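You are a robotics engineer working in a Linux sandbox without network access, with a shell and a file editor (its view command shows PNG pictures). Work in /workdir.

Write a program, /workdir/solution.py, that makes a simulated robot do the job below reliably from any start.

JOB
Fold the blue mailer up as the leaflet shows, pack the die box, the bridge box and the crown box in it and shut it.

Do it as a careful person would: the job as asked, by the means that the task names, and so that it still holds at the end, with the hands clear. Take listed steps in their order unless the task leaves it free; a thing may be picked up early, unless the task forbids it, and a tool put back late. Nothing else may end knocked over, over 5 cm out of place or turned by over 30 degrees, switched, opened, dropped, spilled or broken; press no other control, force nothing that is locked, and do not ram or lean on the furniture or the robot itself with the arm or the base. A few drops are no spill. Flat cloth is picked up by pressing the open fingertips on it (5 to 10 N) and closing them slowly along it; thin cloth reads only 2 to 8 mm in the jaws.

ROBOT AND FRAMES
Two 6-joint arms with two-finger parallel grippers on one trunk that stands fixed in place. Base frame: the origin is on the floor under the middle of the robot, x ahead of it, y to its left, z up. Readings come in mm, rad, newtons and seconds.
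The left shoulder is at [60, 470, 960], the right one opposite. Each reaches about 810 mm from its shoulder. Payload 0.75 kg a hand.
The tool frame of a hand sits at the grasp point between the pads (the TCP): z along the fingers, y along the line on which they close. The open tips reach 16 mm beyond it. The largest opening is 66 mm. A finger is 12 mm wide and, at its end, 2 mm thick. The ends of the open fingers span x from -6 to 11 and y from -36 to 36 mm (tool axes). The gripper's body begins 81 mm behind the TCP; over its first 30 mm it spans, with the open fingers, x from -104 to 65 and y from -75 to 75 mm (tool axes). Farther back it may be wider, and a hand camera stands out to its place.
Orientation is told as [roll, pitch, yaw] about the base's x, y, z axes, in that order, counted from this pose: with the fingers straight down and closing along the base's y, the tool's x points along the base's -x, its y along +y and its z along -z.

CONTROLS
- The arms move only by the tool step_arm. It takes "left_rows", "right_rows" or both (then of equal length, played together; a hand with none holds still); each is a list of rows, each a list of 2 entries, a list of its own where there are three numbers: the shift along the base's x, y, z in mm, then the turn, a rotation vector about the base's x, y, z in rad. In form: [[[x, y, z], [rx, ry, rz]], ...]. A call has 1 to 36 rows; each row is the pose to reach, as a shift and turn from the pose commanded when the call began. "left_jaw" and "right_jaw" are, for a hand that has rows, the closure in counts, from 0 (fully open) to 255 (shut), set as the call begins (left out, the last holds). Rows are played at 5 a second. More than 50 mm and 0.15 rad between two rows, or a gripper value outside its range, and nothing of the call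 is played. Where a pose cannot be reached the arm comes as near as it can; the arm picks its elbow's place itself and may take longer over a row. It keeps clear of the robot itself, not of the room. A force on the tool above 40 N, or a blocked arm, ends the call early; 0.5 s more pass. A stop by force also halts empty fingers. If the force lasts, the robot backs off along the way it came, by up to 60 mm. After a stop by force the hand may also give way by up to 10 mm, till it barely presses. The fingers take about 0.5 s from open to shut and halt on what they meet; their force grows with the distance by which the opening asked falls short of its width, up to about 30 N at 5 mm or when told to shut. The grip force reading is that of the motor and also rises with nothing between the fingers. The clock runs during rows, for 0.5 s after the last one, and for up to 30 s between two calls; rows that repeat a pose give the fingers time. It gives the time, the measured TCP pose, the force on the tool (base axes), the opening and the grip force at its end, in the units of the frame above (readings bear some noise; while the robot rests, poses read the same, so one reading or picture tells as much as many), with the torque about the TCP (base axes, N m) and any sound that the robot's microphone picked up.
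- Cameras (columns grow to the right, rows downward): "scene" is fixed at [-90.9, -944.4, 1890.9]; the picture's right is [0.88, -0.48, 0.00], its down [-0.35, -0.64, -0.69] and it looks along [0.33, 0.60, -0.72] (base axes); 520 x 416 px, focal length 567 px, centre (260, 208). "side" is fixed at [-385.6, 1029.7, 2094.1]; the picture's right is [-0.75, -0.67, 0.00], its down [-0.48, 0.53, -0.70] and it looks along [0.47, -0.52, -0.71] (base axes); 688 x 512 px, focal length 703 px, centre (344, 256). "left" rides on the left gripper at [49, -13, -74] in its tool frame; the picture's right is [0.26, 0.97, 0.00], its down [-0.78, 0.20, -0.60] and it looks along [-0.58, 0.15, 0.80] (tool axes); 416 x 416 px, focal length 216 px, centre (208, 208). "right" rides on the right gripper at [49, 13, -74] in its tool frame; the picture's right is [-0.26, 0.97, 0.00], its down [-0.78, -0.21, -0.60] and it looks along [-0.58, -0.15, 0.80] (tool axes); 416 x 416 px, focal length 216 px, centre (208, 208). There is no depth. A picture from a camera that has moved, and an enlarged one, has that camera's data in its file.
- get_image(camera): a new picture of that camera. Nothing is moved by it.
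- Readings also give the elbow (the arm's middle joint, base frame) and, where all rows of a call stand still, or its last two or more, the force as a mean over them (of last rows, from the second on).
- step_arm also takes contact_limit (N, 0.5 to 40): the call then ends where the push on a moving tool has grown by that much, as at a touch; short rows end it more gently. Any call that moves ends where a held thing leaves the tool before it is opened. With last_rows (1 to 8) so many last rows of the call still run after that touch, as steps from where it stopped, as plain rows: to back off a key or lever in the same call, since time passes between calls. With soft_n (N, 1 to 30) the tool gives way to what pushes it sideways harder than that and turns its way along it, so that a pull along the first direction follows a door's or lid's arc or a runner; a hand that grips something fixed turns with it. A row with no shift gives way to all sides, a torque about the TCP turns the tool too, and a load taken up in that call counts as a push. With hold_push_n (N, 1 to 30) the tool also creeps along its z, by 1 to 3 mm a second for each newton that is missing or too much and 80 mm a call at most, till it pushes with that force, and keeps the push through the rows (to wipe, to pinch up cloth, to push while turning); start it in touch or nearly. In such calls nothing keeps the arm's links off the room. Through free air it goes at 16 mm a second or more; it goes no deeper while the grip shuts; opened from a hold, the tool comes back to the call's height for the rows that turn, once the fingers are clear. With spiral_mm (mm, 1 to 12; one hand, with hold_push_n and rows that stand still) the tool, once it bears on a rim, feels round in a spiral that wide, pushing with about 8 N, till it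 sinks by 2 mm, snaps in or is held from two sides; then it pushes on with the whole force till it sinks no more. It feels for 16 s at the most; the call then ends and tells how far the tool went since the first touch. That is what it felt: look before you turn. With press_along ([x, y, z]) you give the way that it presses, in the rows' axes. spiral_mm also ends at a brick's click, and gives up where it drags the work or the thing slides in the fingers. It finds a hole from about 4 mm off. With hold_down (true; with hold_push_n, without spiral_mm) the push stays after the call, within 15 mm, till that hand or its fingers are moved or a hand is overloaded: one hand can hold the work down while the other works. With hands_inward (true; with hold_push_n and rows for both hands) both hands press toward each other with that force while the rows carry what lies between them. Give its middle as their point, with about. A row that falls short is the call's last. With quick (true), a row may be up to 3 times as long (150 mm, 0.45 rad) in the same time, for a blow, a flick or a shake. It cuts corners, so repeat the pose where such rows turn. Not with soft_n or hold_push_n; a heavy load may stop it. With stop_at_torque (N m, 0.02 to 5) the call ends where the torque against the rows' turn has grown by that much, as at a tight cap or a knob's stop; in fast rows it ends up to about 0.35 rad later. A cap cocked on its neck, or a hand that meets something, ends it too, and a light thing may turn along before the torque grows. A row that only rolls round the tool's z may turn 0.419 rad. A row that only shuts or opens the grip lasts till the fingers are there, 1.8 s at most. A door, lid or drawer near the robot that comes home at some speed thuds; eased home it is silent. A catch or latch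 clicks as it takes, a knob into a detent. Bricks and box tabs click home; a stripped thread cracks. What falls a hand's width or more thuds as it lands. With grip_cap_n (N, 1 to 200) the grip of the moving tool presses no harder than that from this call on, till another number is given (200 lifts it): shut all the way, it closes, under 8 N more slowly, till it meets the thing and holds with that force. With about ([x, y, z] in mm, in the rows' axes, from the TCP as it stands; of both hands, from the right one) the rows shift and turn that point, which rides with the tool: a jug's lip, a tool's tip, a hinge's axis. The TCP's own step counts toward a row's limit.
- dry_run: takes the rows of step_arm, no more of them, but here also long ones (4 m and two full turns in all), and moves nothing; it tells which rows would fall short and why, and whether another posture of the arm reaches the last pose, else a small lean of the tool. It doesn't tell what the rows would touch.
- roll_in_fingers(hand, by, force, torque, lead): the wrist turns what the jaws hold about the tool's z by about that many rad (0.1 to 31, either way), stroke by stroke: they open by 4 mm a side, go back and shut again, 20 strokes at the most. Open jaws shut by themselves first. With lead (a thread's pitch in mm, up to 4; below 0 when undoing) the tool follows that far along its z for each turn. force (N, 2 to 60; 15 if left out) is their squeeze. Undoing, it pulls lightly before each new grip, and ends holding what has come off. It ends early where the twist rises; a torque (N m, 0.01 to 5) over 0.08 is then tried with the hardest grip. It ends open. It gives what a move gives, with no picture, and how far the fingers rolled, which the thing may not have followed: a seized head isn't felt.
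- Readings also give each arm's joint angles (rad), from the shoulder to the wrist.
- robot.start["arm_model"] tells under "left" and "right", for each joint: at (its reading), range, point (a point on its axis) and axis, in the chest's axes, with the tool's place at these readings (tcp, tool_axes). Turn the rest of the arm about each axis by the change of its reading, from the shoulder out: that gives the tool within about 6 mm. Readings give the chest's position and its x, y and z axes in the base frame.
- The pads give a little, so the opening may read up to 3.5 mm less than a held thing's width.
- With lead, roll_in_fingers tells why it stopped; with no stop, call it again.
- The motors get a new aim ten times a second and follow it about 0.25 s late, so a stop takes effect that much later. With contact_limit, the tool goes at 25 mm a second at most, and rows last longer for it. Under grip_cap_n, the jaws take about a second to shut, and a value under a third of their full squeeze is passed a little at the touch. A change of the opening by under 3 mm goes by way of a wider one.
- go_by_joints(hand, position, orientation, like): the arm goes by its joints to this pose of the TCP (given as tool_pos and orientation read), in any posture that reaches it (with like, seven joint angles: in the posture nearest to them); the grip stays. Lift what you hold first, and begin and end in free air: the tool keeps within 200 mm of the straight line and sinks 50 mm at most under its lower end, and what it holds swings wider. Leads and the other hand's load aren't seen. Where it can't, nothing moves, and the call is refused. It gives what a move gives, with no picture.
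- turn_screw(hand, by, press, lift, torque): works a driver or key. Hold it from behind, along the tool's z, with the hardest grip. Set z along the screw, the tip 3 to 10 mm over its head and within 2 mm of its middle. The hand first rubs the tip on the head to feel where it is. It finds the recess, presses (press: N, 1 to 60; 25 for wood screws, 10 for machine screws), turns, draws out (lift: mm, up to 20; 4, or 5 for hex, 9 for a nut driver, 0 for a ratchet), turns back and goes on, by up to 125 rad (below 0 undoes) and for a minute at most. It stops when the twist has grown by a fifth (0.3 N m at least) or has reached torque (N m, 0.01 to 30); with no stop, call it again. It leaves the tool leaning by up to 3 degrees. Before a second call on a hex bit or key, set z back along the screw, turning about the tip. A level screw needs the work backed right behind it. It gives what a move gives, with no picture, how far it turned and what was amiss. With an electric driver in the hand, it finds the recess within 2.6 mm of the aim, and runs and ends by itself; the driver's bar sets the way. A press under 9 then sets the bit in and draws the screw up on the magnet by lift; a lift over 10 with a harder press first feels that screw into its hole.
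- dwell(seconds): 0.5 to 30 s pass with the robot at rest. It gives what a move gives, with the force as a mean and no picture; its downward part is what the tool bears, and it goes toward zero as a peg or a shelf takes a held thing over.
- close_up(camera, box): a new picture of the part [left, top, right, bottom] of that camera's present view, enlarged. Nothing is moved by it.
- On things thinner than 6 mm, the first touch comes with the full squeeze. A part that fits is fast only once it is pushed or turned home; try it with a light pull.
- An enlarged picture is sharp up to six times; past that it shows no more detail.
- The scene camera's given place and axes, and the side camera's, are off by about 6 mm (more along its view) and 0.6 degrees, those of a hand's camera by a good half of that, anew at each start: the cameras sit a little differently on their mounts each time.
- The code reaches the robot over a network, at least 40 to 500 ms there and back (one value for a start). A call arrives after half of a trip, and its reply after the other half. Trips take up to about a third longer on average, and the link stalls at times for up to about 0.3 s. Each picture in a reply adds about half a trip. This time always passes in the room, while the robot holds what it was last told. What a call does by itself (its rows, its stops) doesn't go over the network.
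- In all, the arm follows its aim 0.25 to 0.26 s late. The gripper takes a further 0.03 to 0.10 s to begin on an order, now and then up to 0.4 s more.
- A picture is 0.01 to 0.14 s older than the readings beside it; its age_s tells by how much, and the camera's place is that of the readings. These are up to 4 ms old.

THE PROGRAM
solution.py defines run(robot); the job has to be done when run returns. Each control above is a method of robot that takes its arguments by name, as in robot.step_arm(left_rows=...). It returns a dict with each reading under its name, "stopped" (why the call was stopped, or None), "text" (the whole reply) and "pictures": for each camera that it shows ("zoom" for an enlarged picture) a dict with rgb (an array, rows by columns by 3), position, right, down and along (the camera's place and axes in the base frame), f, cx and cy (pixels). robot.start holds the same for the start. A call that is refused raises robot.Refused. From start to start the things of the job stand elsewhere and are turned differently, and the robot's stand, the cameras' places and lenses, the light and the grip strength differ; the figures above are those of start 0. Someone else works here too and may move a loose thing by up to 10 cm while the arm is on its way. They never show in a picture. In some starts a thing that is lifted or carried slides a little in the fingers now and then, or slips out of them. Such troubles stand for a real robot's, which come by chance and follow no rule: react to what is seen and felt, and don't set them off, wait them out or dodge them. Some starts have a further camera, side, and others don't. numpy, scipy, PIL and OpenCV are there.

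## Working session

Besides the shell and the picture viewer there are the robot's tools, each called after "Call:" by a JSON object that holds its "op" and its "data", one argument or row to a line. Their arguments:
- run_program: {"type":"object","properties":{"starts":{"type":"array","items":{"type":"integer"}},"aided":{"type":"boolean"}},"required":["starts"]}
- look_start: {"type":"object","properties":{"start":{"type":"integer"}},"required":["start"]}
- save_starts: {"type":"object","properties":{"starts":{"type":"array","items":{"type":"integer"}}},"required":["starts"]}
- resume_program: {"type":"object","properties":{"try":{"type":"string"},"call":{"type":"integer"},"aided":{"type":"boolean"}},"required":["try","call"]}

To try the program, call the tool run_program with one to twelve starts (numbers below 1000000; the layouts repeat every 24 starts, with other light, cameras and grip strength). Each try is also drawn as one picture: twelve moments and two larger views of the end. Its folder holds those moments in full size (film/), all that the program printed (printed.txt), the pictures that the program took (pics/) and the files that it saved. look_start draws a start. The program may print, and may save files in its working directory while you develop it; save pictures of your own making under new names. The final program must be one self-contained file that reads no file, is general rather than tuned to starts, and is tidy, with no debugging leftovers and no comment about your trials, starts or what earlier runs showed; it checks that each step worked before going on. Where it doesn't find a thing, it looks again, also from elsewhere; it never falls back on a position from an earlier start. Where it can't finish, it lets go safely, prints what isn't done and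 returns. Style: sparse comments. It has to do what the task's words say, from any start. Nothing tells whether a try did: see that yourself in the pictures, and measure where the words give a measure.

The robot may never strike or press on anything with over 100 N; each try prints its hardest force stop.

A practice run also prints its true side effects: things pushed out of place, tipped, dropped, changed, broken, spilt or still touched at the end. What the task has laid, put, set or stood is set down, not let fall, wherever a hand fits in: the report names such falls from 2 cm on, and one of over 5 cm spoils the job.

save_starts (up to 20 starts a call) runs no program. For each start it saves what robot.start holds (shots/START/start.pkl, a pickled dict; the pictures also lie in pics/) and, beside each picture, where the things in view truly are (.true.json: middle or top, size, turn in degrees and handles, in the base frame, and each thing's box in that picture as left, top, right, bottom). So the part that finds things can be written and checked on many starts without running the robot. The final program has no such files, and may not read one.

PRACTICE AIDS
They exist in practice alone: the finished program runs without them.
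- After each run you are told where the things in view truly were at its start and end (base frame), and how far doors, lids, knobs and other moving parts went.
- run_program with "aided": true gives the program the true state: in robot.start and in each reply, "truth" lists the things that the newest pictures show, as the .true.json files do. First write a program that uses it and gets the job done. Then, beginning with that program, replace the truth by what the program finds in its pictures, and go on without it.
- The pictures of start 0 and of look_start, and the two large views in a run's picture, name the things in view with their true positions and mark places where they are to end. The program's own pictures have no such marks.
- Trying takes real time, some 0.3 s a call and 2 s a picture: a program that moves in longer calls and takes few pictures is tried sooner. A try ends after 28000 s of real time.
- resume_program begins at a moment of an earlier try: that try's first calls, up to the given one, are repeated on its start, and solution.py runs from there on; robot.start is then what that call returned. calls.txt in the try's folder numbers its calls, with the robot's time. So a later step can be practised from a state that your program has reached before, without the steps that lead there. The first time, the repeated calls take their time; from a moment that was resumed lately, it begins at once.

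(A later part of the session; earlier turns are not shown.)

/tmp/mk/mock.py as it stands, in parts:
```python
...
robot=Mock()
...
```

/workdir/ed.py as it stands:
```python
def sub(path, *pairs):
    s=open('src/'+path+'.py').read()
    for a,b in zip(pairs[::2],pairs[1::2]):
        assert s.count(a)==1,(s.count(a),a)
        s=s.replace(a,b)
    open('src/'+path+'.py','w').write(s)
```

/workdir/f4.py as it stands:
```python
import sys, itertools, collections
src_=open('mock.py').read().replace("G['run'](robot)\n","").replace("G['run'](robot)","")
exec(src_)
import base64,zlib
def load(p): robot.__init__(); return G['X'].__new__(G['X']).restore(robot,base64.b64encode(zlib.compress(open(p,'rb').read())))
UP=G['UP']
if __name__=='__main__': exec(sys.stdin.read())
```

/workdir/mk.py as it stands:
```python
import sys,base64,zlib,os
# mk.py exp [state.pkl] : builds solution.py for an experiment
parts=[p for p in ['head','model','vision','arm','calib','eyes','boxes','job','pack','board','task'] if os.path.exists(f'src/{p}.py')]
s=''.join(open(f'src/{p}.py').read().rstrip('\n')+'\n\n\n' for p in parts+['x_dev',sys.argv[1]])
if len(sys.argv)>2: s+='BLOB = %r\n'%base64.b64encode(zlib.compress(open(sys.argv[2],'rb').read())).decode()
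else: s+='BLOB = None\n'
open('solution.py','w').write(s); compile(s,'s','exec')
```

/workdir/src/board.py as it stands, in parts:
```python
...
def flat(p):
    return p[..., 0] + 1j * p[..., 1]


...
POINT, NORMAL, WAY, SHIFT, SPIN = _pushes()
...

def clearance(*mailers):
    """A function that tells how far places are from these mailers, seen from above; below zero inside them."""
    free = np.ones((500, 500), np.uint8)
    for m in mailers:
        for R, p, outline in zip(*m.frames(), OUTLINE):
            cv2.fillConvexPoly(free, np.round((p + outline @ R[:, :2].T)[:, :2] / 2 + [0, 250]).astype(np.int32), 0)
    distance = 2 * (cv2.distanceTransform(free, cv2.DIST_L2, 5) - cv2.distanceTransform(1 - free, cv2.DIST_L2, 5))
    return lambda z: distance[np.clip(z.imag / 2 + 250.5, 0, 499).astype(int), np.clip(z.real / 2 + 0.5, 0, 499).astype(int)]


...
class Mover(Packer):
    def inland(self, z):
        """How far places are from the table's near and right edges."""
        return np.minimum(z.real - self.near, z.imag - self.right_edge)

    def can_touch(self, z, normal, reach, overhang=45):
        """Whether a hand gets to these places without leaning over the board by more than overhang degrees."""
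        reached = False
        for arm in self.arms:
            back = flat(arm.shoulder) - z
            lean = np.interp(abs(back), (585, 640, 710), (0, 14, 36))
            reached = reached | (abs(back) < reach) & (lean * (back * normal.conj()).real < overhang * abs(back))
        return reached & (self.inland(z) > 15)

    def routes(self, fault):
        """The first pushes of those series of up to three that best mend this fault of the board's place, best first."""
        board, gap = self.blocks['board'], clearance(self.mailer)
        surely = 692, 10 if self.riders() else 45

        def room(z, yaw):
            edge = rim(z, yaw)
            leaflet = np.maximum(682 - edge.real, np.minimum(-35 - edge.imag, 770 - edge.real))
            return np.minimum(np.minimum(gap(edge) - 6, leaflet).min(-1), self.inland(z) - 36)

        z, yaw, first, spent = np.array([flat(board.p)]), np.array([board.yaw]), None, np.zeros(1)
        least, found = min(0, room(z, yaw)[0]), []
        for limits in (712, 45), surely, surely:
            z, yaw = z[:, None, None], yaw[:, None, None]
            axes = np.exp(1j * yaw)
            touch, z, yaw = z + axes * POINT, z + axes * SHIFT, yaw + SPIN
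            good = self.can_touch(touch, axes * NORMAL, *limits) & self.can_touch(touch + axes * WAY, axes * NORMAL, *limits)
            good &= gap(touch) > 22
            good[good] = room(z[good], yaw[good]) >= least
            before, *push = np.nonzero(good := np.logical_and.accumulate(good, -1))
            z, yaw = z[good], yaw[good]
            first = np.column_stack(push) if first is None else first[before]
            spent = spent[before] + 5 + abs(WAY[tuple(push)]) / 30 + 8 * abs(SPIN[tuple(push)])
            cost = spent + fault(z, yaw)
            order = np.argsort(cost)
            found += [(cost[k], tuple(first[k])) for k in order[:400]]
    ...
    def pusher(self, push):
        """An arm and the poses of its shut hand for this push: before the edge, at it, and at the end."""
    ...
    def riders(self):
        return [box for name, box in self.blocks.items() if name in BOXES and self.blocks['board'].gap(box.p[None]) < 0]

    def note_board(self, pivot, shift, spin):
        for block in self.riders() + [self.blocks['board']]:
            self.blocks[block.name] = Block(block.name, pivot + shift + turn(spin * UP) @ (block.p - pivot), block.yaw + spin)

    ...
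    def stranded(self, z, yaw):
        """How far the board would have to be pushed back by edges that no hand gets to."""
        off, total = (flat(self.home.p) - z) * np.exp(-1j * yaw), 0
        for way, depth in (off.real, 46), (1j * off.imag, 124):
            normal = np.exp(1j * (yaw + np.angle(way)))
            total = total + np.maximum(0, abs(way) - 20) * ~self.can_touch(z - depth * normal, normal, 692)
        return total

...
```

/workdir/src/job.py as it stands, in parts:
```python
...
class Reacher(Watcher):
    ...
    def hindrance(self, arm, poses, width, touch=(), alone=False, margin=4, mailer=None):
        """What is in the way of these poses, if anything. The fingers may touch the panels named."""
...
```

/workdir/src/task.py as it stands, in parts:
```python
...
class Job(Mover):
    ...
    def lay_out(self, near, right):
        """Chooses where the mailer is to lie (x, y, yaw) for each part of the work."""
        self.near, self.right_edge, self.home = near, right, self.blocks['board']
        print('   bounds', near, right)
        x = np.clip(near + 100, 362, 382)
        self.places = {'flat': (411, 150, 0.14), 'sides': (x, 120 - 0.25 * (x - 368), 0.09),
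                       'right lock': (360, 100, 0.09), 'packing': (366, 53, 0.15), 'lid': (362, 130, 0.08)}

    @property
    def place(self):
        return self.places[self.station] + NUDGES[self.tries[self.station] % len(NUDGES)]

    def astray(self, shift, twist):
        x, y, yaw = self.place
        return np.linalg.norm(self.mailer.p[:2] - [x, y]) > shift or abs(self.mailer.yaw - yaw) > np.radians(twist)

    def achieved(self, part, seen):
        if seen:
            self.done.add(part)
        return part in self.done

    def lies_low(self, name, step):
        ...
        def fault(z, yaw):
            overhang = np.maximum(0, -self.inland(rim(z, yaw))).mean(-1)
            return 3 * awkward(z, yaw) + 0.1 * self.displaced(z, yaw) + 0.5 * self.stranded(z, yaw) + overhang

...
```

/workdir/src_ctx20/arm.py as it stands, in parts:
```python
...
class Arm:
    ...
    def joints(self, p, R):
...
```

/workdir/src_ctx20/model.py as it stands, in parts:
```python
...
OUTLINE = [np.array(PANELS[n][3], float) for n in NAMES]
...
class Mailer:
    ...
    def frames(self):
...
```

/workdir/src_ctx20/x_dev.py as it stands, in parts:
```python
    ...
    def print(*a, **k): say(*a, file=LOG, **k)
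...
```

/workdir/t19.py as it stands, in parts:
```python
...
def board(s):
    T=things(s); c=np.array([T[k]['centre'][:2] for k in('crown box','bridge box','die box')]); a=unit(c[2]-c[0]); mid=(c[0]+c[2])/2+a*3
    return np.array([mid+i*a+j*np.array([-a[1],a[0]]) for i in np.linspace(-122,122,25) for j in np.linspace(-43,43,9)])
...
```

```bash
cd /workdir && grep -n "class Block" -A36 src/boxes.py; grep -n "def finger_gap" -B1 -A16 src/*.py | head -40; grep -n "def sole" -A8 src/*.py
```

```text
12:class Block:
13-    """A box or the board; p is the middle of its underside."""
14-
15-    def __init__(self, name, p, yaw):
16-        self.name, self.size, self.p, self.yaw = name, np.array(KINDS[name][0], float), np.array(p, float), yaw
17-        self.R, self.spot = turn(yaw * UP), (np.array(complex(*p[:2])), np.array(yaw))
18-        a, b = (np.linspace(-half, half, 2 + int(half / 4.5)) for half in self.size[:2] / 2)
19-        self.top = self.p + np.stack(np.broadcast_arrays(a[:, None], b, self.size[2]), -1).reshape(-1, 3) @ self.R.T
20-
21-    def gap(self, points):
22-        """How far, seen from above, the nearest of these points is; below zero if it lies inside."""
23-        off = np.abs((points - self.p) @ self.R[:, :2]) - self.size[:2] / 2
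24-        return (np.linalg.norm(np.maximum(off, 0), axis=1) + np.minimum(off.max(1), 0)).min()
25-
26-
27-def from_above(view, centre, half, step):
28-    """The view laid on the level plane through centre, as logarithms of its colours, and where it shows nothing."""
29-    offsets = np.arange(-half, half + 1) * step
30-    px, c = view.project(centre + np.stack(np.broadcast_arrays(offsets[:, None], offsets, 0), -1))
31-    px = np.clip(px, -5, 2000)
32-    hidden = ~view.within(px) | (c[..., 2] < 30) | (view.sample(view.dark, px) > 0.5)
33-    return np.log(view.sample(view.rgb, px).astype(np.float32) + 8), hidden
34-
35-
36-def match(name, view, centre, radius, step, yaws):
37-    """The likeliest place of a block round centre, and the share of its outline that was seen there."""
38-    size, patch, contrast = KINDS[name]
39-    a, b = np.array(patch) / 2 / step
40-    half, span = int(radius / step + np.hypot(a, b) + 6), max(1, round((4 if name == 'board' else 1.7) / step))
41-    colours, hidden = from_above(view, centre + size[2] * UP, half, step)
42-    image = cv2.GaussianBlur(contrast(*colours.transpose(2, 0, 1)), (0, 0), 0.6)
43-    image[hidden & (colours.max(2) < np.median(colours.max(2)) - 0.5)] = np.nan
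44-    near = np.hypot(*np.mgrid[-half:half + 1, -half:half + 1]) * step <= radius
45-
46-    def shifted(values, rows, columns):
47-        return cv2.warpAffine(values, np.float32([[1, 0, -columns], [0, 1, -rows]]), values.shape)
48-
src/arm.py-37-
src/arm.py:38:def finger_gap(points, p, R, width):
src/arm.py-39-    x, y, z = ((points - p) @ R).T
src/arm.py-40-    d, y = np.clip(-z, 0, 72), np.abs(y) - width / 2
src/arm.py-41-    outside = [np.abs(x) - 5 - 0.345 * d, np.maximum(0.1 * d - y, y - 2.2 - 0.43 * d), np.maximum(z, -97 - z)]
src/arm.py-42-    return np.sqrt((np.maximum(outside, 0) ** 2).sum(0).min(initial=1e6))
src/arm.py-43-
src/arm.py-44-
src/arm.py-45-class Arm:
src/arm.py-46-    """One arm. Joints: azimuth, shoulder, elbow, forearm roll, wrist pitch, wrist roll.
src/arm.py-47-
src/arm.py-48-    Its poses are those of the point midway between the fingertips, corrected by the calibration."""
src/arm.py-49-    LOW = np.array([-3.0, -1.7, 0.55, -2.95, 0.25, -2.95])
src/arm.py-50-    HIGH = np.array([3.0, 1.2, 3.0, 2.95, 2.1, 2.95])
src/arm.py-51-    STIFFNESS = np.array([43, 265, 227, 10.4, 37, 10.4])
src/arm.py-52-    UPPER, FORE, HAND = 305.94, 300.0, 199.7
src/arm.py-53-    BEND = np.arctan2(60, 300)
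src/arm.py-54-    FLANGE = np.array([[0, 0, 1.0], [0, 1, 0], [-1, 0, 0]])
src/job.py:7:def sole(R):
src/job.py-8-    """How far a fingertip's lowest corner lies under its middle."""
src/job.py-9-    return (5 * abs(R[2, 0]) + 2.2 * abs(R[2, 1])) * UP
src/job.py-10-
src/job.py-11-
src/job.py-12-def leaning(arm, push, back=(0,), aside=(0,)):
src/job.py-13-    """Tool axes that close along push, with their rank: leaning back and to the left by these angles, best first."""
src/job.py-14-    level = np.cross(UP, push)
src/job.py-15-    axes = [(abs(a - back[0]) + 0.3 * abs(b - aside[0]), turn(-np.radians(a) * level) @ turn(-np.radians(b) * push)
--
src/job_ctx14.py:7:def sole(R):
src/job_ctx14.py-8-    """How far a fingertip's lowest corner lies under its middle."""
src/job_ctx14.py-9-    return (5 * abs(R[2, 0]) + 2.2 * abs(R[2, 1])) * UP
src/job_ctx14.py-10-
src/job_ctx14.py-11-
src/job_ctx14.py-12-def leaning(arm, push, back=(0,), aside=(0,)):
src/job_ctx14.py-13-    """Tool axes that close along push, with their rank: leaning back and to the left by these angles, best first."""
src/job_ctx14.py-14-    level = np.cross(UP, push)
src/job_ctx14.py-15-    axes = [(abs(a - back[0]) + 0.3 * abs(b - aside[0]), turn(-np.radians(a) * level) @ turn(-np.radians(b) * push)
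```

```bash
cd /workdir && grep -n "def cloud" -B3 -A8 src/model.py; grep -n "OUTLINE" src/{model,vision,eyes,boxes,job,pack,board,task,calib}.py
```

```text
148-            other[name] = degrees
149-        return other
150-
151:    def cloud(self, without=()):
152-        """Points all over the card."""
153-        return np.vstack([p + uv[:0 if name in without else None] @ R[:, :2].T
154-                          for name, uv, R, p in zip(NAMES, SURFACE, *self.frames())])
src/model.py:49:OUTLINE = [np.array(PANELS[n][3], float) for n in NAMES]
src/model.py:57:    a = OUTLINE[i]
src/model.py:85:    for i, poly in enumerate(OUTLINE):
src/vision.py:192:        for R, p, outline in zip(Rs, ps, OUTLINE):
src/vision.py:249:            for R, p, outline in zip(Rs, ps, OUTLINE):
src/board.py:40:        for R, p, outline in zip(*m.frames(), OUTLINE):
```

```bash
cd /workdir && python - <<'EOF'
from ed import sub
sub('model', '''    def cloud(self, without=()):
''', '''    @property
    def outlines(self):
        return [p + outline @ R[:, :2].T for R, p, outline in zip(*self.frames(), OUTLINE)]

    def cloud(self, without=()):
''')
sub('boxes', '''self.size[2]), -1).reshape(-1, 3) @ self.R.T

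''', '''self.size[2]), -1).reshape(-1, 3) @ self.R.T
        self.outlines = [self.top[[0, len(b) - 1, -1, -len(b)]]]

''')
sub('board', '''def clearance(*mailers):
    """A function that tells how far places are from these mailers, seen from above; below zero inside them."""
    free = np.ones((500, 500), np.uint8)
    for m in mailers:
        for R, p, outline in zip(*m.frames(), OUTLINE):
            cv2.fillConvexPoly(free, np.round((p + outline @ R[:, :2].T)[:, :2] / 2 + [0, 250]).astype(np.int32), 0)
''', '''def clearance(*things):
    """A function that tells how far places are from these things, seen from above; below zero inside them."""
    free = np.ones((500, 500), np.uint8)
    for thing in things:
        for outline in thing.outlines:
            cv2.fillConvexPoly(free, np.round(outline[:, :2] / 2 + [0, 250]).astype(np.int32), 0)
''', '''    distance = 2 * (cv2.distanceTransform(free, cv2.DIST_L2, 5) - cv2.distanceTransform(1 - free, cv2.DIST_L2, 5))
''', '''    outside, inside = (cv2.distanceTransform(mask, cv2.DIST_L2, 5).clip(max=500) for mask in (free, 1 - free))
    distance = 2 * (outside - inside)
''', '''    def can_touch(self, z, normal, reach, overhang=45):
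        """Whether a hand gets to these places without leaning over the board by more than overhang degrees."""
        reached = False
        for arm in self.arms:
            back = flat(arm.shoulder) - z
            lean = np.interp(abs(back), (585, 640, 710), (0, 14, 36))
            reached = reached | (abs(back) < reach) & (lean * (back * normal.conj()).real < overhang * abs(back))
        return reached & (self.inland(z) > 15)
''', '''    def can_touch(self, z, reach, may_lean=lambda lean: True):
        """Whether a hand gets to these places; far out it leans, by so much at the height of a box's top."""
        reached = False
        for arm in self.arms:
            back = flat(arm.shoulder) - z
            lean = np.interp(abs(back), (585, 640, 710), (2, 7, 19)) * back / abs(back)
            reached = reached | (abs(back) < reach) & may_lean(lean)
        return reached & (self.inland(z) > 15)
''', '''        board, gap = self.blocks['board'], clearance(self.mailer)
        surely = 692, 10 if self.riders() else 45
''', '''        board, gap, beside = self.blocks['board'], clearance(self.mailer), clearance(*self.riders())

        def box_gap(lean):
            return beside(flat(board.p) + np.exp(1j * board.yaw) * (POINT + lean / axes))
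''', '''        for limits in (712, 45), surely, surely:
''', '''        for reach, spare in (708, 2), (694, 5), (694, 5):
''', '''            good = self.can_touch(touch, axes * NORMAL, *limits) & self.can_touch(touch + axes * WAY, axes * NORMAL, *limits)
''', '''            good = self.can_touch(touch, reach, lambda lean: box_gap(lean) > spare) & self.can_touch(touch + axes * WAY, reach)
''', '''~self.can_touch(z - depth * normal, normal, 692)''', '''~self.can_touch(z - depth * normal, 694)''')
EOF
python mk.py e49
cat > /tmp/d.py <<'EOF'
L_=pickle.load(open('layouts.pkl','rb')); rng=np.random.default_rng(0)
rows=[]
for s in (6,3,19,21,0):
  l=L_[s]
  for rep in range(10):
        b=load('runs/105_start0/state_cal.pkl')
        b.mailer=G['Mailer'](400,600,0)
        b.blocks={k:G['Block'](k,(*c,740 if k=='board' else 745),np.radians(y)) for k,(c,y) in l['blocks'].items()}
        B=b.blocks['board']
        b.note_board(B.p,np.r_[np.array([560,-110])+rng.normal(0,30,2)-B.p[:2],0],rng.normal(0,.4))
        B=b.blocks['board']; bes=G['clearance'](*b.riders())
        for i in rng.choice(len(G['POINT']),20,replace=False):
            k=(i,0)
            point, normal, way = (B.R @ G['level'](z[k]) for z in (G['POINT'], G['NORMAL'], G['WAY']))
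            for arm in b.arms:
                back=G['flat'](arm.shoulder-B.p-point); 
                if not 500<abs(back)<695: continue
                arms=b.arms; b.arms=(arm,); ok=bool(b.pusher(k)); b.arms=arms
                lean = np.interp(abs(back), (585, 640, 710), (2, 7, 19)) * back / abs(back)
                rows.append((bes(np.array(G['flat'](B.p+point)+lean)),ok))
rows=np.array(rows)
for g in range(-12,20,2):
    r=rows[(rows[:,0]>=g)&(rows[:,0]<g+2)]; print(g,int(r[:,1].sum()),len(r))
EOF
python f4.py < /tmp/d.py
```

```text
-12 0 0
-10 0 0
-8 0 4
-6 0 4
-4 0 1
-2 0 14
0 0 0
2 1 29
4 13 50
6 33 50
8 88 102
10 65 65
12 58 58
14 118 121
16 142 142
18 117 117
```

```bash
cd /workdir && python - <<'EOF'
from ed import sub
sub('board', '(708, 2), (694, 5), (694, 5)', '(706, 5), (694, 8), (694, 8)')
EOF
python mk.py e49 && time python f5.py "[(s,k) for s in (3,6,19) for k in range(8)]"
```

```text
3 3:(566,-111,115) gap14 0:(566,-111,115) 13 11 3 3:(530,-56,82) off 3 10
3 4:(577,-107,121) gap23 1:(591,-126,131) 14 14 3 4:(541,-48,82) off 17 10
3 4:(572,-105,120) gap18 2:(521,-34,117) 14 NO 52 2:(532,-61,82) off 13 10
3 5:(574,-108,117) gap14 1:(588,-133,125) 14 14 3 4:(528,-75,90) off 20 18
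3 3:(574,-125,114) gap24 0:(574,-125,114) 13 9 3 4:(517,-59,79) off 11 7
3 4:(578,-110,114) gap12 0:(578,-110,114) 14 14 3 3:(527,-58,87) off 4 15
3 3:(564,-109,116) gap13 0:(564,-109,116) 13 11 3 3:(532,-41,79) off 16 7
3 3:(554,-107,120) gap9 0:(554,-107,120) 13 11 5 3:(532,-53,82) off 3 10
6 3:(586,-154,55) gap20 0:(586,-154,55) 20 8 5 1:(619,-103,52) off 19 18
6 X 2:(662,-161,44) gap44 X 1:(662,-161,44) 45 NO 9 8:(634,-109,30) off 19 -4
6 6:(608,-134,42) gap6 1:(564,-170,25) 12 8 5 1:(631,-117,28) off 22 -6
6 6:(583,-154,59) gap10 0:(583,-154,59) 17 11 5 1:(610,-116,50) off 6 16
6 4:(585,-150,53) gap13 0:(585,-150,53) 20 9 3 1:(610,-117,45) off 10 11
6 6:(676,-164,26) gap59 X 2:(683,-159,22) NO NO 9 X 1:(683,-159,22) off 87 -12
6 5:(580,-156,52) gap15 0:(580,-156,52) 17 11 3 1:(612,-108,47) off 14 13
6 X 2:(651,-164,55) gap52 X 1:(651,-164,55) 14 21 9 3:(607,-121,52) off 23 18
19 4:(564,-129,113) gap34 0:(564,-129,113) 14 9 3 4:(437,-50,66) off 9 9
19 6:(525,-100,133) gap4 0:(525,-100,133) 12 9 3 4:(445,-53,62) off 10 5
19 5:(543,-129,113) gap25 0:(543,-129,113) 14 8 3 5:(441,-48,61) off 20 4
19 4:(548,-113,115) gap20 0:(548,-113,115) 14 9 3 4:(443,-55,56) off 15 -1
19 3:(539,-100,121) gap13 0:(539,-100,121) 12 9 3 3:(435,-59,66) off 23 9
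19 5:(542,-132,118) gap38 0:(542,-132,118) 12 8 3 6:(454,-54,68) off 12 11
19 3:(546,-133,112) gap29 0:(546,-133,112) 13 8 3 5:(451,-50,70) off 9 13
19 3:(540,-129,109) gap19 0:(540,-129,109) 13 8 3 4:(435,-48,62) off 12 5
real	0m32.701s
user	1m0.494s
sys	0m2.761s
```

```bash
cd /workdir && python - <<'EOF'
from ed import sub
sub('board', '''        for reach, spare in (706, 5), (694, 8), (694, 8):
            z, yaw = z[:, None, None], yaw[:, None, None]
''', '''        for spare in 5, 8, 8:
            z, yaw, reach = z[:, None, None], yaw[:, None, None], 717 - doubt[:, None, None]
''', '''        z, yaw, first, spent = np.array([flat(board.p)]), np.array([board.yaw]), None, np.zeros(1)
''', '''        z, yaw, first, (spent, doubt) = np.array([flat(board.p)]), np.array([board.yaw]), None, np.zeros((2, 1))
''', '''            cost = spent + fault(z, yaw)
''', '''            doubt = np.hypot(doubt[before], 7 + abs(WAY[tuple(push)]) / 4)
            cost = spent + fault(z, yaw)
''', '''            z, yaw, first, spent = z[kept], yaw[kept], first[kept], spent[kept]
''', '''            z, yaw, first, spent, doubt = z[kept], yaw[kept], first[kept], spent[kept], doubt[kept]
''', '''range(85, 40, -5), self.arms[::-1], (0, 20, -20)''', '''range(85, 35, -5), self.arms[::-1], (0, 20, -20)''',
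'''if arm.room([(p, R), (p + way, R)]) < 0.04:''', '''if arm.room([(p, R), (p + way, R)]) < 0.03:''')
EOF
python mk.py e49 && time python f5.py "[(s,k) for s in (3,6) for k in range(12)]"
```

```text
3 3:(566,-111,115) gap14 0:(566,-111,115) 13 11 3 3:(535,-54,80) off 7 8
3 4:(577,-109,120) gap25 1:(536,-58,133) 14 14 3 2:(536,-85,90) off 23 18
3 4:(572,-105,120) gap18 2:(521,-61,116) 13 8 3 2:(528,-28,82) off 21 10
3 5:(574,-108,117) gap14 1:(588,-133,125) 14 14 3 5:(513,-50,80) off 13 8
3 3:(574,-125,114) gap24 0:(574,-125,114) 13 9 3 4:(519,-61,79) off 10 7
3 4:(578,-110,114) gap12 0:(578,-110,114) 14 14 3 4:(534,-64,82) off 13 10
3 3:(564,-109,116) gap13 0:(564,-109,116) 13 11 3 3:(532,-41,79) off 16 7
3 3:(554,-107,120) gap9 0:(554,-107,120) 13 11 5 3:(532,-53,82) off 3 10
3 3:(562,-104,118) gap12 1:(533,-69,120) 13 11 3 2:(520,-79,91) off 21 19
3 3:(577,-103,123) gap26 1:(534,-54,138) 14 NO 3 4:(514,-63,82) off 13 10
3 5:(570,-106,116) gap12 1:(576,-118,125) 14 11 3 4:(518,-55,77) off 5 5
3 3:(566,-109,123) gap22 0:(566,-109,123) 14 11 3 3:(526,-53,80) off 6 8
6 3:(586,-154,55) gap20 0:(586,-154,55) 20 8 5 1:(619,-103,52) off 19 18
6 6:(632,-132,38) gap4 3:(548,-98,13) 12 11 3 1:(601,-83,17) off 23 -17
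6 6:(612,-120,59) gap16 0:(612,-120,59) 23 14 9 1:(632,-93,45) off 12 11
6 6:(631,-152,36) gap24 2:(552,-170,34) 12 8 3 1:(619,-124,31) off 15 -3
6 3:(584,-168,57) gap14 0:(584,-168,57) 14 9 3 2:(618,-118,45) off 13 11
6 6:(624,-132,33) gap3 2:(543,-140,17) 12 8 3 1:(601,-116,22) off 20 -12
6 6:(584,-166,53) gap20 0:(584,-166,53) 17 9 3 1:(619,-122,39) off 28 5
6 6:(617,-103,58) gap6 3:(587,-94,67) NO 21 9 2:(604,-93,43) off 13 9
6 6:(611,-105,49) gap-10 3:(590,-90,51) NO 25 8 1:(614,-107,45) off 4 11
6 6:(619,-103,50) gap-13 2:(588,-106,54) 17 25 8 1:(600,-91,47) off 25 13
6 6:(619,-119,42) gap-8 3:(598,-99,49) NO 33 8 0:(598,-99,49) off 21 15
6 6:(605,-133,48) gap16 1:(574,-173,46) 14 8 3 1:(618,-110,43) off 9 9
real	0m48.269s
user	1m28.791s
sys	0m3.411s
```

```bash
cd /workdir && python f6.py "[(6,1),(6,7),(6,8),(6,9),(6,10)]"
```

```text
6 
  -24+120j -18-24j rank 3 -> (631,-122,40) f=342 
  -24+120j -6-8j rank 13 -> (635,-128,41) f=303 
  -0-120j -4+9j rank 15 -> (625,-120,39) f=334 
  0+120j -2-10j rank 7 -> (631,-129,40) f=297 
  24-120j -2+10j rank 7 -> (625,-123,40) f=315 
  24+120j 4-9j rank 19 -> (632,-132,38) f=302 6:(632,-132,38) gap4 
  24-120j -6+29j rank 12 -> (610,-109,34) f=648 
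  -0-120j -8+18j rank 16 -> (589,-87,25) f=517 
  42-40j -50+0j rank 1 -> (548,-98,13) f=49 3:(548,-98,13) 12 11 3 
  -42-20j 59-12j rank 0 -> (601,-83,17) f=24 1:(601,-83,17) off 23 -17
6 
  -24+120j -18-24j rank 3 -> (625,-121,46) f=272 
  -0-120j 8+18j rank 10 -> (615,-108,46) f=301 
  -0-120j 2+10j rank 13 -> (609,-103,48) f=274 
  24+120j 2-10j rank 5 -> (619,-113,50) f=246 
  -0-120j 8+18j rank 11 -> (605,-98,58) f=144 
  24+120j 6-8j rank 9 -> (617,-103,58) f=155 6:(617,-103,58) gap6 
  -24-120j -6+29j rank 2 -> (592,-81,48) f=564 
  -42-60j 20+0j rank 12 -> (597,-69,56) f=530 
  42+60j -30+0j rank 6 -> (587,-94,67) f=168 3:(587,-94,67) NO 21 9 
  42-40j -49-10j rank 1 -> (568,-132,48) f=87 
  -42+20j 50+0j rank 0 -> (604,-93,43) f=0 2:(604,-93,43) off 13 9
6 
  -24+120j -18-24j rank 2 -> (626,-122,37) f=339 
  24-120j 12+16j rank 17 -> (619,-108,39) f=381 
  -24+120j -18-24j rank 10 -> (628,-120,47) f=267 
  -0-120j 0+20j rank 7 -> (613,-107,47) f=286 
  24+120j -4-20j rank 9 -> (627,-122,46) f=264 
  -0-120j 0+20j rank 9 -> (611,-105,49) f=259 6:(611,-105,49) gap-10 
  42+80j -10+2j rank 11 -> (609,-108,53) f=413 
  -0-120j 8+18j rank 18 -> (597,-96,56) f=362 
  -24-120j 2+10j rank 14 -> (590,-90,51) f=448 3:(590,-90,51) NO 25 8 
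  24+120j 16-37j rank 0 -> (614,-107,45) f=2 1:(614,-107,45) off 4 11
6 
  -24+120j -18-24j rank 3 -> (630,-123,39) f=331 
  -24+120j -6-8j rank 8 -> (632,-126,41) f=302 
  -0-120j -4+9j rank 16 -> (621,-119,38) f=337 
  -24+120j -12-16j rank 14 -> (627,-130,44) f=238 
  -0-120j 12+27j rank 13 -> (612,-109,44) f=308 
  -42-100j 10-2j rank 10 -> (619,-103,50) f=291 6:(619,-103,50) gap-13 
  -0-120j -4+20j rank 5 -> (599,-90,48) f=559 
  42+60j -20+0j rank 8 -> (588,-106,54) f=278 2:(588,-106,54) 17 25 8 
  -42+60j 29+6j rank 0 -> (600,-91,47) f=19 1:(600,-91,47) off 25 13
6 
  42+100j -20+4j rank 0 -> (607,-98,36) f=404 
  -24+120j -16-37j rank 2 -> (628,-122,42) f=320 
  -24+120j -12-16j rank 18 -> (633,-130,47) f=240 
  -0-120j 0+30j rank 7 -> (611,-110,45) f=284 
  24+120j -4-20j rank 6 -> (624,-126,39) f=299 
  24-120j 6+8j rank 12 -> (619,-119,42) f=296 6:(619,-119,42) gap-8 
  42+100j -20+4j rank 23 -> (614,-124,46) f=468 
  -0-120j 0+30j rank 6 -> (591,-105,44) f=474 
  -42-100j 20-4j rank 15 -> (598,-99,49) f=467 3:(598,-99,49) NO 33 8 0:(598,-99,49) off 21 15
```

```bash
cd /workdir && cat > /tmp/d.py <<'EOF'
L_=pickle.load(open('layouts.pkl','rb')); l=L_[6]
b=load('runs/105_start0/state_cal.pkl')
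b.blocks={k:G['Block'](k,(*c,740 if k=='board' else 745),np.radians(y)) for k,(c,y) in l['blocks'].items()}
b.lay_out(*l['bounds'][::2])
b.mailer=G['Mailer'](*l['mailer'][:2],np.radians(l['mailer'][2]))
board=b.blocks['board']
point, normal, way = (board.R @ G['level'](np.array(z)) for z in (42.5+100j,-1+0j,-60+0j))
arm=b.left
print(np.linalg.norm((board.p+point-arm.shoulder)[:2]), arm.offset, b.right.offset)
for dip in range(60,25,-5):
    for aside in (0,10,-10,20,-20):
      out=[]
      for roll in (0,45,-45,90,-90):
        R = G['pointing'](G['bearing'](board.p + point + way / 2 - arm.shoulder) + aside, dip, roll)
        p = board.p + point + G['sole'](R) + 0.5 * UP
        while G['finger_gap'](board.top, p, R, 0) < 0.5: p = p - normal
        poses = [(p - 9 * normal, R), (p, R), (p + way, R)]
        r=arm.room(poses)
        if r<-.05: continue
        out.append((roll,float(round(r,2)),b.hindrance(arm, poses[:2], 0, ['board'], alone=True, margin=2),b.hindrance(arm, poses[2:], 0, list(b.blocks), alone=True)))
      print(dip,arm.name,aside,arm.joints(p,R).round(2),out)
print(robot.start['arm_model']['left'] if 'arm_model' in robot.start else None)
EOF
python f4.py < /tmp/d.py | cut -c1-900
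```

```text
   bounds 286.0 -274.0
706.067498499724 [ 0.  -0.   0.  -0.   0.  -0.1] [ 0. -0. -0.  0. -0. -0.]
60 left 0 [-0.7  1.3  0.4 -0.   0.8 -1.4] []
60 left 10 [-0.8  1.3  0.4  0.1  0.9 -1.7] []
60 left -10 [-0.7  1.4  0.3 -0.1  0.9 -1.2] []
60 left 20 [-0.8  1.4  0.2  0.2  1.  -1.9] []
60 left -20 [-0.7  1.4  0.2 -0.2  1.  -0.9] []
55 left 0 [-0.7  1.2  0.7 -0.   0.6 -1.4] [(0, -0.02, 'the joints', None), (45, -0.01, 'the joints', None), (-45, -0.02, 'the joints', None), (90, -0.01, 'the joints', None), (-90, -0.01, 'the joints', None)]
55 left 10 [-0.8  1.2  0.7  0.2  0.6 -1.7] [(0, -0.02, 'the joints', None), (45, -0.02, 'the joints', None), (-45, -0.02, 'the joints', None), (90, -0.02, 'the joints', None), (-90, -0.02, 'the joints', None)]
55 left -10 [-0.7  1.2  0.7 -0.2  0.7 -1.1] [(0, -0.04, 'the joints', None), (45, -0.04, 'the joints', None), (90, -0.03, 'the joints', None), (-90, -0.05, 'the joints', None)]
55 left 20 [-0.8  1.2  0.6  0.3  0.7 -2. ] []
55 left -20 [-0.7  1.3  0.5 -0.3  0.8 -0.8] []
50 left 0 [-0.7  1.1  0.9 -0.1  0.4 -1.3] [(0, 0.05, None, None), (45, 0.05, None, None), (-45, 0.05, None, None), (90, 0.05, None, None), (-90, 0.05, None, None)]
50 left 10 [-0.8  1.1  0.8  0.2  0.4 -1.8] [(0, 0.04, None, None), (45, 0.04, 'another thing', None), (-45, 0.04, None, None), (90, 0.04, None, None), (-90, 0.04, None, None)]
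50 left -10 [-0.7  1.2  0.8 -0.3  0.5 -0.9] [(0, 0.02, None, None), (45, 0.03, None, None), (-45, 0.02, None, None), (90, 0.03, None, None), (-90, 0.02, None, None)]
50 left 20 [-0.8  1.2  0.8  0.5  0.5 -2.1] [(0, 0.01, 'another thing', None), (45, 0.01, 'another thing', None), (-45, 0.01, None, None), (90, 0.0, None, None), (-90, 0.02, None, None)]
50 left -20 [-0.6  1.2  0.7 -0.5  0.6 -0.7] [(0, -0.03, 'the joints', None), (45, -0.02, 'the joints', None), (-45, -0.04, 'the joints', None), (90, -0.02, 'the joints', None), (-90, -0.04, 'the joints', None)]
45 left 0 [-0.7  1.1  1.  -0.2  0.3 -1.2] [(0, -0.04, None, 'the joints'), (45, -0.05, None, 'the joints'), (-45, -0.05, None, 'the joints')]
45 left 10 [-0.8  1.1  1.   0.4  0.3 -1.9] [(0, 0.05, None, None), (45, 0.05, 'another thing', None), (-45, 0.04, None, None), (90, 0.04, None, None), (-90, 0.03, None, None)]
45 left -10 [-0.7  1.1  0.9 -0.6  0.4 -0.7] [(0, 0.0, None, None), (45, -0.01, None, 'the joints'), (-45, 0.0, None, None), (90, -0.01, None, 'the joints'), (-90, -0.0, None, 'the joints')]
45 left 20 [-0.8  1.1  0.9  0.7  0.4 -2.4] [(0, 0.05, 'another thing', None), (45, 0.05, 'another thing', None), (-45, 0.05, 'another thing', None), (90, 0.04, None, None), (-90, 0.05, None, None)]
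45 left -20 [-0.6  1.2  0.8 -0.7  0.5 -0.5] [(0, 0.01, None, None), (45, 0.02, None, None), (-45, 0.01, None, None), (90, 0.02, None, None), (-90, 0.0, None, None)]
40 left 0 [-0.7  1.1  1.1 -0.5  0.1 -1. ] []
40 left 10 [-0.8  1.1  1.   0.7  0.1 -2.3] []
40 left -10 [-0.7  1.1  1.  -0.9  0.3 -0.3] []
40 left 20 [-0.8  1.1  1.   1.   0.3 -2.7] [(0, 0.07, None, None), (45, 0.06, 'another thing', None), (-45, 0.06, 'another thing', None), (90, 0.06, 'the table', 'the table'), (-90, 0.03, 'the table', 'the table')]
40 left -20 [-0.6  1.2  0.9 -1.   0.5 -0.2] [(0, 0.04, None, None), (45, 0.05, None, None), (-45, 0.03, None, None), (-90, 0.02, 'the table', 'the table')]
35 left 0 [-0.7  1.1  1.1 -1.8  0.1  0.4] []
35 left 10 [-0.8  1.1  1.1  1.8  0.1  3. ] []
35 left -10 [-0.7  1.1  1.1 -1.5  0.2  0.2] []
35 left 20 [-0.8  1.1  1.1  1.5  0.3  3.1] [(0, 0.02, 'the table', 'the table'), (45, 0.03, 'the table', 'the table'), (-45, 0.02, 'the table', 'the table'), (90, 0.02, 'the table', 'the table')]
35 left -20 [-0.6  1.2  1.  -1.3  0.4  0.1] [(0, 0.04, 'the table', 'the table'), (45, 0.05, 'the table', 'the table'), (-45, 0.04, 'the table', 'the table'), (-90, 0.03, 'the table', 'the table')]
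30 left 0 [-0.7  1.1  1.2 -2.6  0.2  1.2] []
30 left 10 [-0.8  1.1  1.1  2.6  0.2  2.2] []
30 left -10 [-0.6  1.1  1.1 -1.9  0.3  0.7] [(0, -0.0, 'the table', 'the joints'), (-45, -0.0, 'the table', 'the joints'), (90, 0.01, 'the table', 'the table'), (-90, 0.01, 'the table', 'the table')]
30 left 20 [-0.8  1.1  1.1  1.9  0.3  2.7] [(0, 0.05, 'the table', 'the table'), (45, 0.06, 'the table', 'the table'), (-45, 0.05, 'the table', 'the table'), (90, 0.04, 'the table', 'the table'), (-90, 0.03, 'the table', 'the table')]
30 left -20 [-0.6  1.2  1.  -1.6  0.5  0.4] [(0, 0.04, 'the table', 'the table'), (-45, 0.03, 'the table', 'the table'), (90, 0.03, 'the table', 'the table'), (-90, 0.02, 'the table', 'the table')]
{'at': [0.90583, 0.30299, 0.0, 1.20201, 0.00035, 1.65998, 0.90251], 'range': [[-3.05433, 3.05433], [-1.81514, 1.22173], [0.0, 0.0], [0.03491, 3.10669], [-3.05433, 3.05433], [-1.8326, 2.19911], [-3.05433, 3.05433]], 'point': [[60.0, 470.0, -48.0], [60.0, 470.0, 0.0], [60.0, 470.0, 0.0], [150.3, 354.8, 268.6], [273.4, 197.8, 281.7], [335.0, 119.3, 288.3], [333.5, 121.2, 183.6]], 'axis': [[0.0, 0.0, -1.0], [0.7869, 0.6171, 0.0], [0.0, 0.0, 0.0], [0.7869, 0.6171, 0.0], [-0.6157, 0.7852, -0.0658], [0.7869, 0.617, -0.0003], [0.0146, -0.0182, 0.9997]], 'slides': [False, False, False, False, False, False, False], 'tcp': [332.2, 122.9, 88.6], 'tool_axes': [[-0.9999, 0.0024, 0.0138], [0.0027, 0.9998, 0.0181], [-0.0138, 0.0182, -0.9997]]}
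```

```bash
cd /workdir && python - <<'EOF'
from ed import sub
sub('board', '717 - doubt', '712 - doubt', '''        for dip, arm, aside, roll in itertools.product(range(85, 35, -5), self.arms[::-1], (0, 20, -20), (0, 45, -45, 90, -90)):
''', '''        choices = (0.04, 0.005), range(85, 35, -5), self.arms[::-1], (0, 20, -20), (0, 45, -45, 90, -90)
        for room, dip, arm, aside, roll in itertools.product(*choices):
''', '''(p + way, R)]) < 0.03:''', '''(p + way, R)]) < room:''')
EOF
python mk.py e49 && time python f5.py "[(s,k) for s in (6,) for k in range(16)]"
```

```text
6 3:(585,-160,50) gap18 0:(585,-160,50) 20 8 3 1:(623,-105,53) off 22 19
6 4:(577,-159,48) gap14 0:(577,-159,48) 17 11 3 1:(627,-99,43) off 11 9
6 6:(586,-153,51) gap14 0:(586,-153,51) 20 9 3 1:(611,-108,39) off 14 5
6 5:(578,-153,51) gap12 0:(578,-153,51) 17 11 3 1:(606,-117,44) off 8 10
6 6:(589,-146,59) gap17 0:(589,-146,59) 20 9 8 1:(613,-112,40) off 6 6
6 6:(614,-105,43) gap-23 3:(562,-156,49) 13 8 3 1:(617,-115,34) off 12 -0
6 6:(585,-166,47) gap21 0:(585,-166,47) 20 8 3 1:(632,-112,37) off 24 3
6 6:(603,-107,57) gap12 3:(597,-70,58) NO NO 9 2:(615,-89,44) off 10 10
6 6:(625,-129,55) gap15 2:(564,-140,66) 14 11 5 1:(594,-100,39) off 22 5
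6 X 2:(658,-165,42) gap45 X 1:(658,-165,42) 41 NO 8 3:(617,-127,41) off 22 7
6 X 3:(654,-148,52) gap33 X 1:(654,-148,52) 41 NO 9 5:(617,-102,41) off 12 7
6 4:(583,-155,48) gap10 0:(583,-155,48) 20 8 3 1:(610,-120,37) off 19 3
6 6:(629,-145,39) gap17 2:(567,-130,35) 12 8 3 1:(598,-111,37) off 16 3
6 6:(614,-110,55) gap6 3:(591,-104,58) 17 25 8 1:(617,-75,51) off 19 17
6 3:(586,-156,48) gap13 0:(586,-156,48) 14 8 3 1:(609,-122,37) off 21 3
6 6:(609,-95,55) gap-6 3:(595,-90,56) NO 25 8 0:(595,-90,56) off 20 22
real	1m12.959s
user	2m11.475s
sys	0m2.954s
```

```bash
cd /workdir && cat > /tmp/d.py <<'EOF'
L_=pickle.load(open('layouts.pkl','rb')); l=L_[6]
b=load('runs/105_start0/state_cal.pkl')
b.blocks={k:G['Block'](k,(*c,740 if k=='board' else 745),np.radians(y)) for k,(c,y) in l['blocks'].items()}
b.lay_out(*l['bounds'][::2])
b.mailer=G['Mailer'](*l['mailer'][:2],np.radians(l['mailer'][2]))
for x,y,a in ((614,-100,34),(614,-105,43),(603,-107,57),(625,-129,55),(629,-145,39),(609,-95,55)):
    B=b.blocks['board']; b.note_board(B.p,np.array([x,y,740])-B.p,np.radians(a)-B.yaw); B=b.blocks['board']
    gap=G['clearance'](b.mailer); bes=G['clearance'](*b.riders())
    print(x,y,a,'rim gap',gap(G['rim'](*B.spot)).min())
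    for i in range(len(G['POINT'])):
        P,W,N=G['POINT'][i,2],G['WAY'][i,2],G['NORMAL'][i,2]
        if P.real>40 and abs(np.angle(W/N))<.01:
            z=G['flat'](B.p)+np.exp(1j*B.yaw)*P; o=[]
            for arm in b.arms:
                back=G['flat'](arm.shoulder)-z; lean = np.interp(abs(back), (585, 640, 710), (2, 7, 19)) * back / abs(back)
                arms=b.arms; b.arms=(arm,); ok=bool(b.pusher((i,2))); b.arms=arms
                if abs(back)<725: o.append((arm.name,round(abs(back)),round(float(bes(np.array(z+lean)))),ok))
            if o: print('  ',P,'gap',round(float(gap(np.array(z)))),o)
EOF
python f4.py < /tmp/d.py | cut -c1-200
```

```text
   bounds 286.0 -274.0
614 -100 34 rim gap 21.968998
   (42.5+60j) gap 86 [('right', 711, -6, False)]
   (42.5+40j) gap 104 [('right', 710, 13, False)]
   (42.5+20j) gap 124 [('right', 709, 4, False)]
   (42.5-0j) gap 143 [('right', 709, -4, False)]
   (42.5-20j) gap 162 [('right', 709, -6, False)]
   (42.5-40j) gap 183 [('right', 710, 16, False)]
   (42.5-60j) gap 202 [('right', 711, 7, False)]
614 -105 43 rim gap 21.193798
   (42.5+60j) gap 80 [('right', 698, -2, False)]
   (42.5+40j) gap 100 [('right', 700, 11, False)]
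   (42.5+20j) gap 121 [('right', 702, 6, False)]
   (42.5-0j) gap 140 [('right', 705, -6, False)]
   (42.5-20j) gap 159 [('right', 709, -6, False)]
   (42.5-40j) gap 180 [('right', 713, 13, False)]
   (42.5-60j) gap 200 [('right', 717, 10, False)]
603 -107 57 rim gap 20.375198
   (42.5+60j) gap 69 [('left', 724, 20, False), ('right', 672, 4, False)]
   (42.5+40j) gap 87 [('right', 678, 8, False)]
   (42.5+20j) gap 106 [('right', 685, 10, False)]
   (42.5-0j) gap 125 [('right', 692, -2, False)]
   (42.5-20j) gap 143 [('right', 700, -4, False)]
   (42.5-40j) gap 163 [('right', 708, 9, False)]
   (42.5-60j) gap 181 [('right', 717, 14, False)]
625 -129 55 rim gap 48.33179
   (42.5+60j) gap 100 [('right', 678, 3, False)]
   (42.5+40j) gap 119 [('right', 685, 7, False)]
   (42.5+20j) gap 137 [('right', 691, 10, False)]
   (42.5-0j) gap 157 [('right', 699, -3, False)]
   (42.5-20j) gap 176 [('right', 707, -4, False)]
   (42.5-40j) gap 196 [('right', 715, 8, False)]
   (42.5-60j) gap 213 [('right', 724, 14, False)]
629 -145 39 rim gap 62.762787
   (42.5+60j) gap 124 [('right', 691, -2, False)]
   (42.5+40j) gap 144 [('right', 692, 11, False)]
   (42.5+20j) gap 164 [('right', 694, 7, False)]
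   (42.5-0j) gap 184 [('right', 697, -3, False)]
   (42.5-20j) gap 203 [('right', 700, -4, False)]
   (42.5-40j) gap 225 [('right', 704, 13, False)]
   (42.5-60j) gap 243 [('right', 709, 12, False)]
609 -95 55 rim gap 11.5876
   (42.5+60j) gap 63 [('left', 722, 20, True), ('right', 687, -2, False)]
   (42.5+40j) gap 82 [('right', 692, 8, False)]
   (42.5+20j) gap 100 [('right', 698, 10, False)]
   (42.5-0j) gap 120 [('right', 705, -3, False)]
   (42.5-20j) gap 140 [('right', 712, -4, False)]
   (42.5-40j) gap 160 [('right', 719, 9, False)]
```

```bash
cd /workdir && grep -n "sticks =" src_ctx20/board.py; python - <<'EOF'
from ed import sub
sub('board', '''(POINT + lean / axes))
''', '''(POINT + lean / axes)) - 0.4 * abs(lean)
''', 'for spare in 5, 8, 8:', 'for spare in 3, 7, 7:', 'np.radians(16)', 'np.radians(19)')
EOF
python mk.py e49 && time python f5.py "[(s,k) for s in (6,) for k in range(16)]"
```

```text
24:        sticks = abs(np.angle(drift * (normal * np.exp(1j * spin)).conj())) < np.radians(24)
6 3:(626,-209,79) gap77 0:(626,-209,79) 12 11 8 3:(591,-114,41) off 17 7
6 X 2:(668,-167,46) gap52 X 1:(668,-167,46) 41 NO 9 8:(614,-106,37) off 6 3
6 5:(605,-176,74) gap40 0:(605,-176,74) 12 11 9 2:(617,-102,41) off 7 7
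6 X 2:(661,-185,49) gap69 X 1:(661,-185,49) 12 25 9 7:(612,-112,49) off 2 15
6 X 2:(657,-177,51) gap62 X 1:(657,-177,51) 13 25 9 8:(623,-129,40) off 25 6
6 X 3:(662,-213,39) gap91 X 1:(662,-213,39) 12 25 8 10:(636,-109,30) off 20 -4
6 3:(607,-163,64) gap28 0:(607,-163,64) 12 11 8 2:(611,-108,44) off 14 10
6 5:(637,-211,111) gap121 1:(568,-109,128) 14 14 9 5:(613,-98,44) off 2 10
6 6:(676,-168,30) gap63 3:(684,-165,18) NO NO 8 X 8:(713,-159,10) off 112 -24
6 6:(677,-187,29) gap81 3:(696,-178,21) NO NO 8 X 5:(725,-170,9) off 124 -25
6 X 3:(653,-148,55) gap36 X 1:(653,-148,55) 34 33 9 5:(630,-104,40) off 18 6
6 X 2:(653,-179,51) gap65 X 1:(653,-179,51) 13 21 9 4:(624,-105,40) off 10 6
6 3:(614,-236,51) gap85 0:(614,-236,51) 12 9 3 5:(618,-120,43) off 14 9
6 4:(593,-151,59) gap20 0:(593,-151,59) 20 9 8 1:(622,-110,52) off 20 18
6 X 2:(667,-169,52) gap57 X 1:(667,-169,52) 12 NO 56 4:(615,-120,39) off 18 5
6 X 3:(656,-163,46) gap44 X 1:(656,-163,46) 38 NO 9 3:(604,-107,34) off 10 -0
real	0m54.180s
user	1m41.534s
sys	0m2.403s
```

```bash
cd /workdir && python - <<'EOF'
import pickle
L=pickle.load(open('/workdir/layouts.pkl','rb'))
print([(s,round(L[s]['blocks']['board'][0][0])) for s in range(24)])
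from ed import sub
sub('board', '''            return np.minimum(np.minimum(gap(edge) - 6, leaflet).min(-1), self.inland(z) - 36)
''', '''            return np.min([np.minimum(gap(edge) - 6, leaflet).min(-1), self.inland(z) - 36, 632 - z.real], 0)
''')
EOF
python mk.py e49 && time python f5.py "[(s,k) for s in (6,) for k in range(16)]"; python - <<'EOF'
import sys; sys.path.insert(0,'/workdir')
from ed import sub
sub('board', 'np.radians(19)', 'np.radians(22)')
EOF
python mk.py e49 && time python f5.py "[(s,k) for s in (6,) for k in range(16)]"
```

```text
[(0, 456), (1, 540), (2, 463), (3, 529), (4, 461), (5, 559), (6, 614), (7, 512), (8, 515), (9, 456), (10, 566), (11, 520), (12, 538), (13, 554), (14, 474), (15, 366), (16, 564), (17, 520), (18, 422), (19, 443), (20, 412), (21, 532), (22, 506), (23, 409)]
6 4:(592,-162,53) gap26 0:(592,-162,53) 20 9 5 2:(595,-118,41) off 19 7
6 6:(632,-149,32) gap23 1:(567,-173,10) 12 8 3 2:(631,-101,25) off 15 -9
6 6:(585,-164,50) gap22 0:(585,-164,50) 17 11 3 1:(615,-111,36) off 15 2
6 5:(577,-173,40) gap20 0:(577,-173,40) 17 9 3 1:(619,-131,38) off 22 4
6 6:(615,-150,34) gap18 1:(573,-176,17) 12 8 5 2:(615,-129,26) off 22 -8
6 6:(613,-143,30) gap12 1:(566,-172,15) 12 8 5 2:(623,-113,24) off 12 -10
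6 3:(607,-163,64) gap28 0:(607,-163,64) 12 11 8 2:(605,-103,45) off 14 11
6 6:(591,-159,58) gap20 0:(591,-159,58) 17 9 5 1:(623,-117,35) off 19 1
6 5:(582,-150,9) gap22 0:(582,-150,9) 12 9 3 2:(604,-114,26) off 16 -8
6 5:(593,-154,59) gap20 0:(593,-154,59) 20 9 8 1:(625,-119,49) off 15 15
6 6:(588,-158,62) gap10 0:(588,-158,62) 17 11 8 1:(630,-107,41) off 20 7
6 6:(603,-140,33) gap8 1:(561,-158,11) 12 8 5 2:(626,-96,24) off 12 -10
6 6:(586,-158,31) gap11 0:(586,-158,31) 12 8 3 1:(619,-120,28) off 15 -6
6 4:(593,-151,59) gap20 0:(593,-151,59) 20 9 8 1:(622,-110,52) off 20 18
6 X 2:(648,-157,43) gap35 X 1:(648,-157,43) 41 NO 8 1:(615,-117,44) off 15 10
6 6:(587,-164,48) gap21 0:(587,-164,48) 20 8 3 1:(637,-96,42) off 26 8
6 2:(566,-173,60) gap10 0:(566,-173,60) 12 8 3 1:(604,-103,52) off 4 18
6 2:(581,-145,56) gap12 0:(581,-145,56) 20 9 5 1:(605,-108,43) off 14 9
6 2:(579,-154,51) gap12 0:(579,-154,51) 17 11 3 1:(616,-111,55) off 14 21
6 4:(567,-171,45) gap8 0:(567,-171,45) 13 8 3 1:(602,-125,40) off 17 6
6 2:(583,-146,54) gap10 0:(583,-146,54) 20 9 5 1:(604,-110,48) off 7 14
6 2:(576,-157,53) gap11 0:(576,-157,53) 17 9 3 1:(616,-103,42) off 1 8
6 2:(565,-179,60) gap16 0:(565,-179,60) 12 8 3 1:(629,-102,32) off 16 -2
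6 3:(590,-156,63) gap10 0:(590,-156,63) 13 11 8 1:(628,-107,48) off 16 14
6 2:(580,-156,48) gap12 0:(580,-156,48) 20 8 3 1:(606,-125,42) off 24 8
6 6:(565,-144,70) gap-6 0:(565,-144,70) 13 8 8 2:(606,-93,43) off 19 9
6 3:(583,-141,57) gap10 0:(583,-141,57) 20 9 5 1:(605,-99,41) off 16 7
6 2:(574,-177,62) gap19 0:(574,-177,62) 12 8 3 1:(624,-116,48) off 17 14
6 5:(572,-167,34) gap15 0:(572,-167,34) 12 8 3 1:(614,-123,38) off 16 4
6 4:(588,-156,52) gap18 0:(588,-156,52) 20 9 3 1:(625,-111,50) off 23 16
6 2:(583,-144,59) gap12 0:(583,-144,59) 17 9 5 1:(611,-111,40) off 10 6
6 3:(591,-162,55) gap26 0:(591,-162,55) 20 9 5 1:(628,-99,46) off 17 12
real	1m6.665s
user	2m1.685s
sys	0m3.307s

real	0m33.888s
user	1m1.429s
sys	0m3.328s
```

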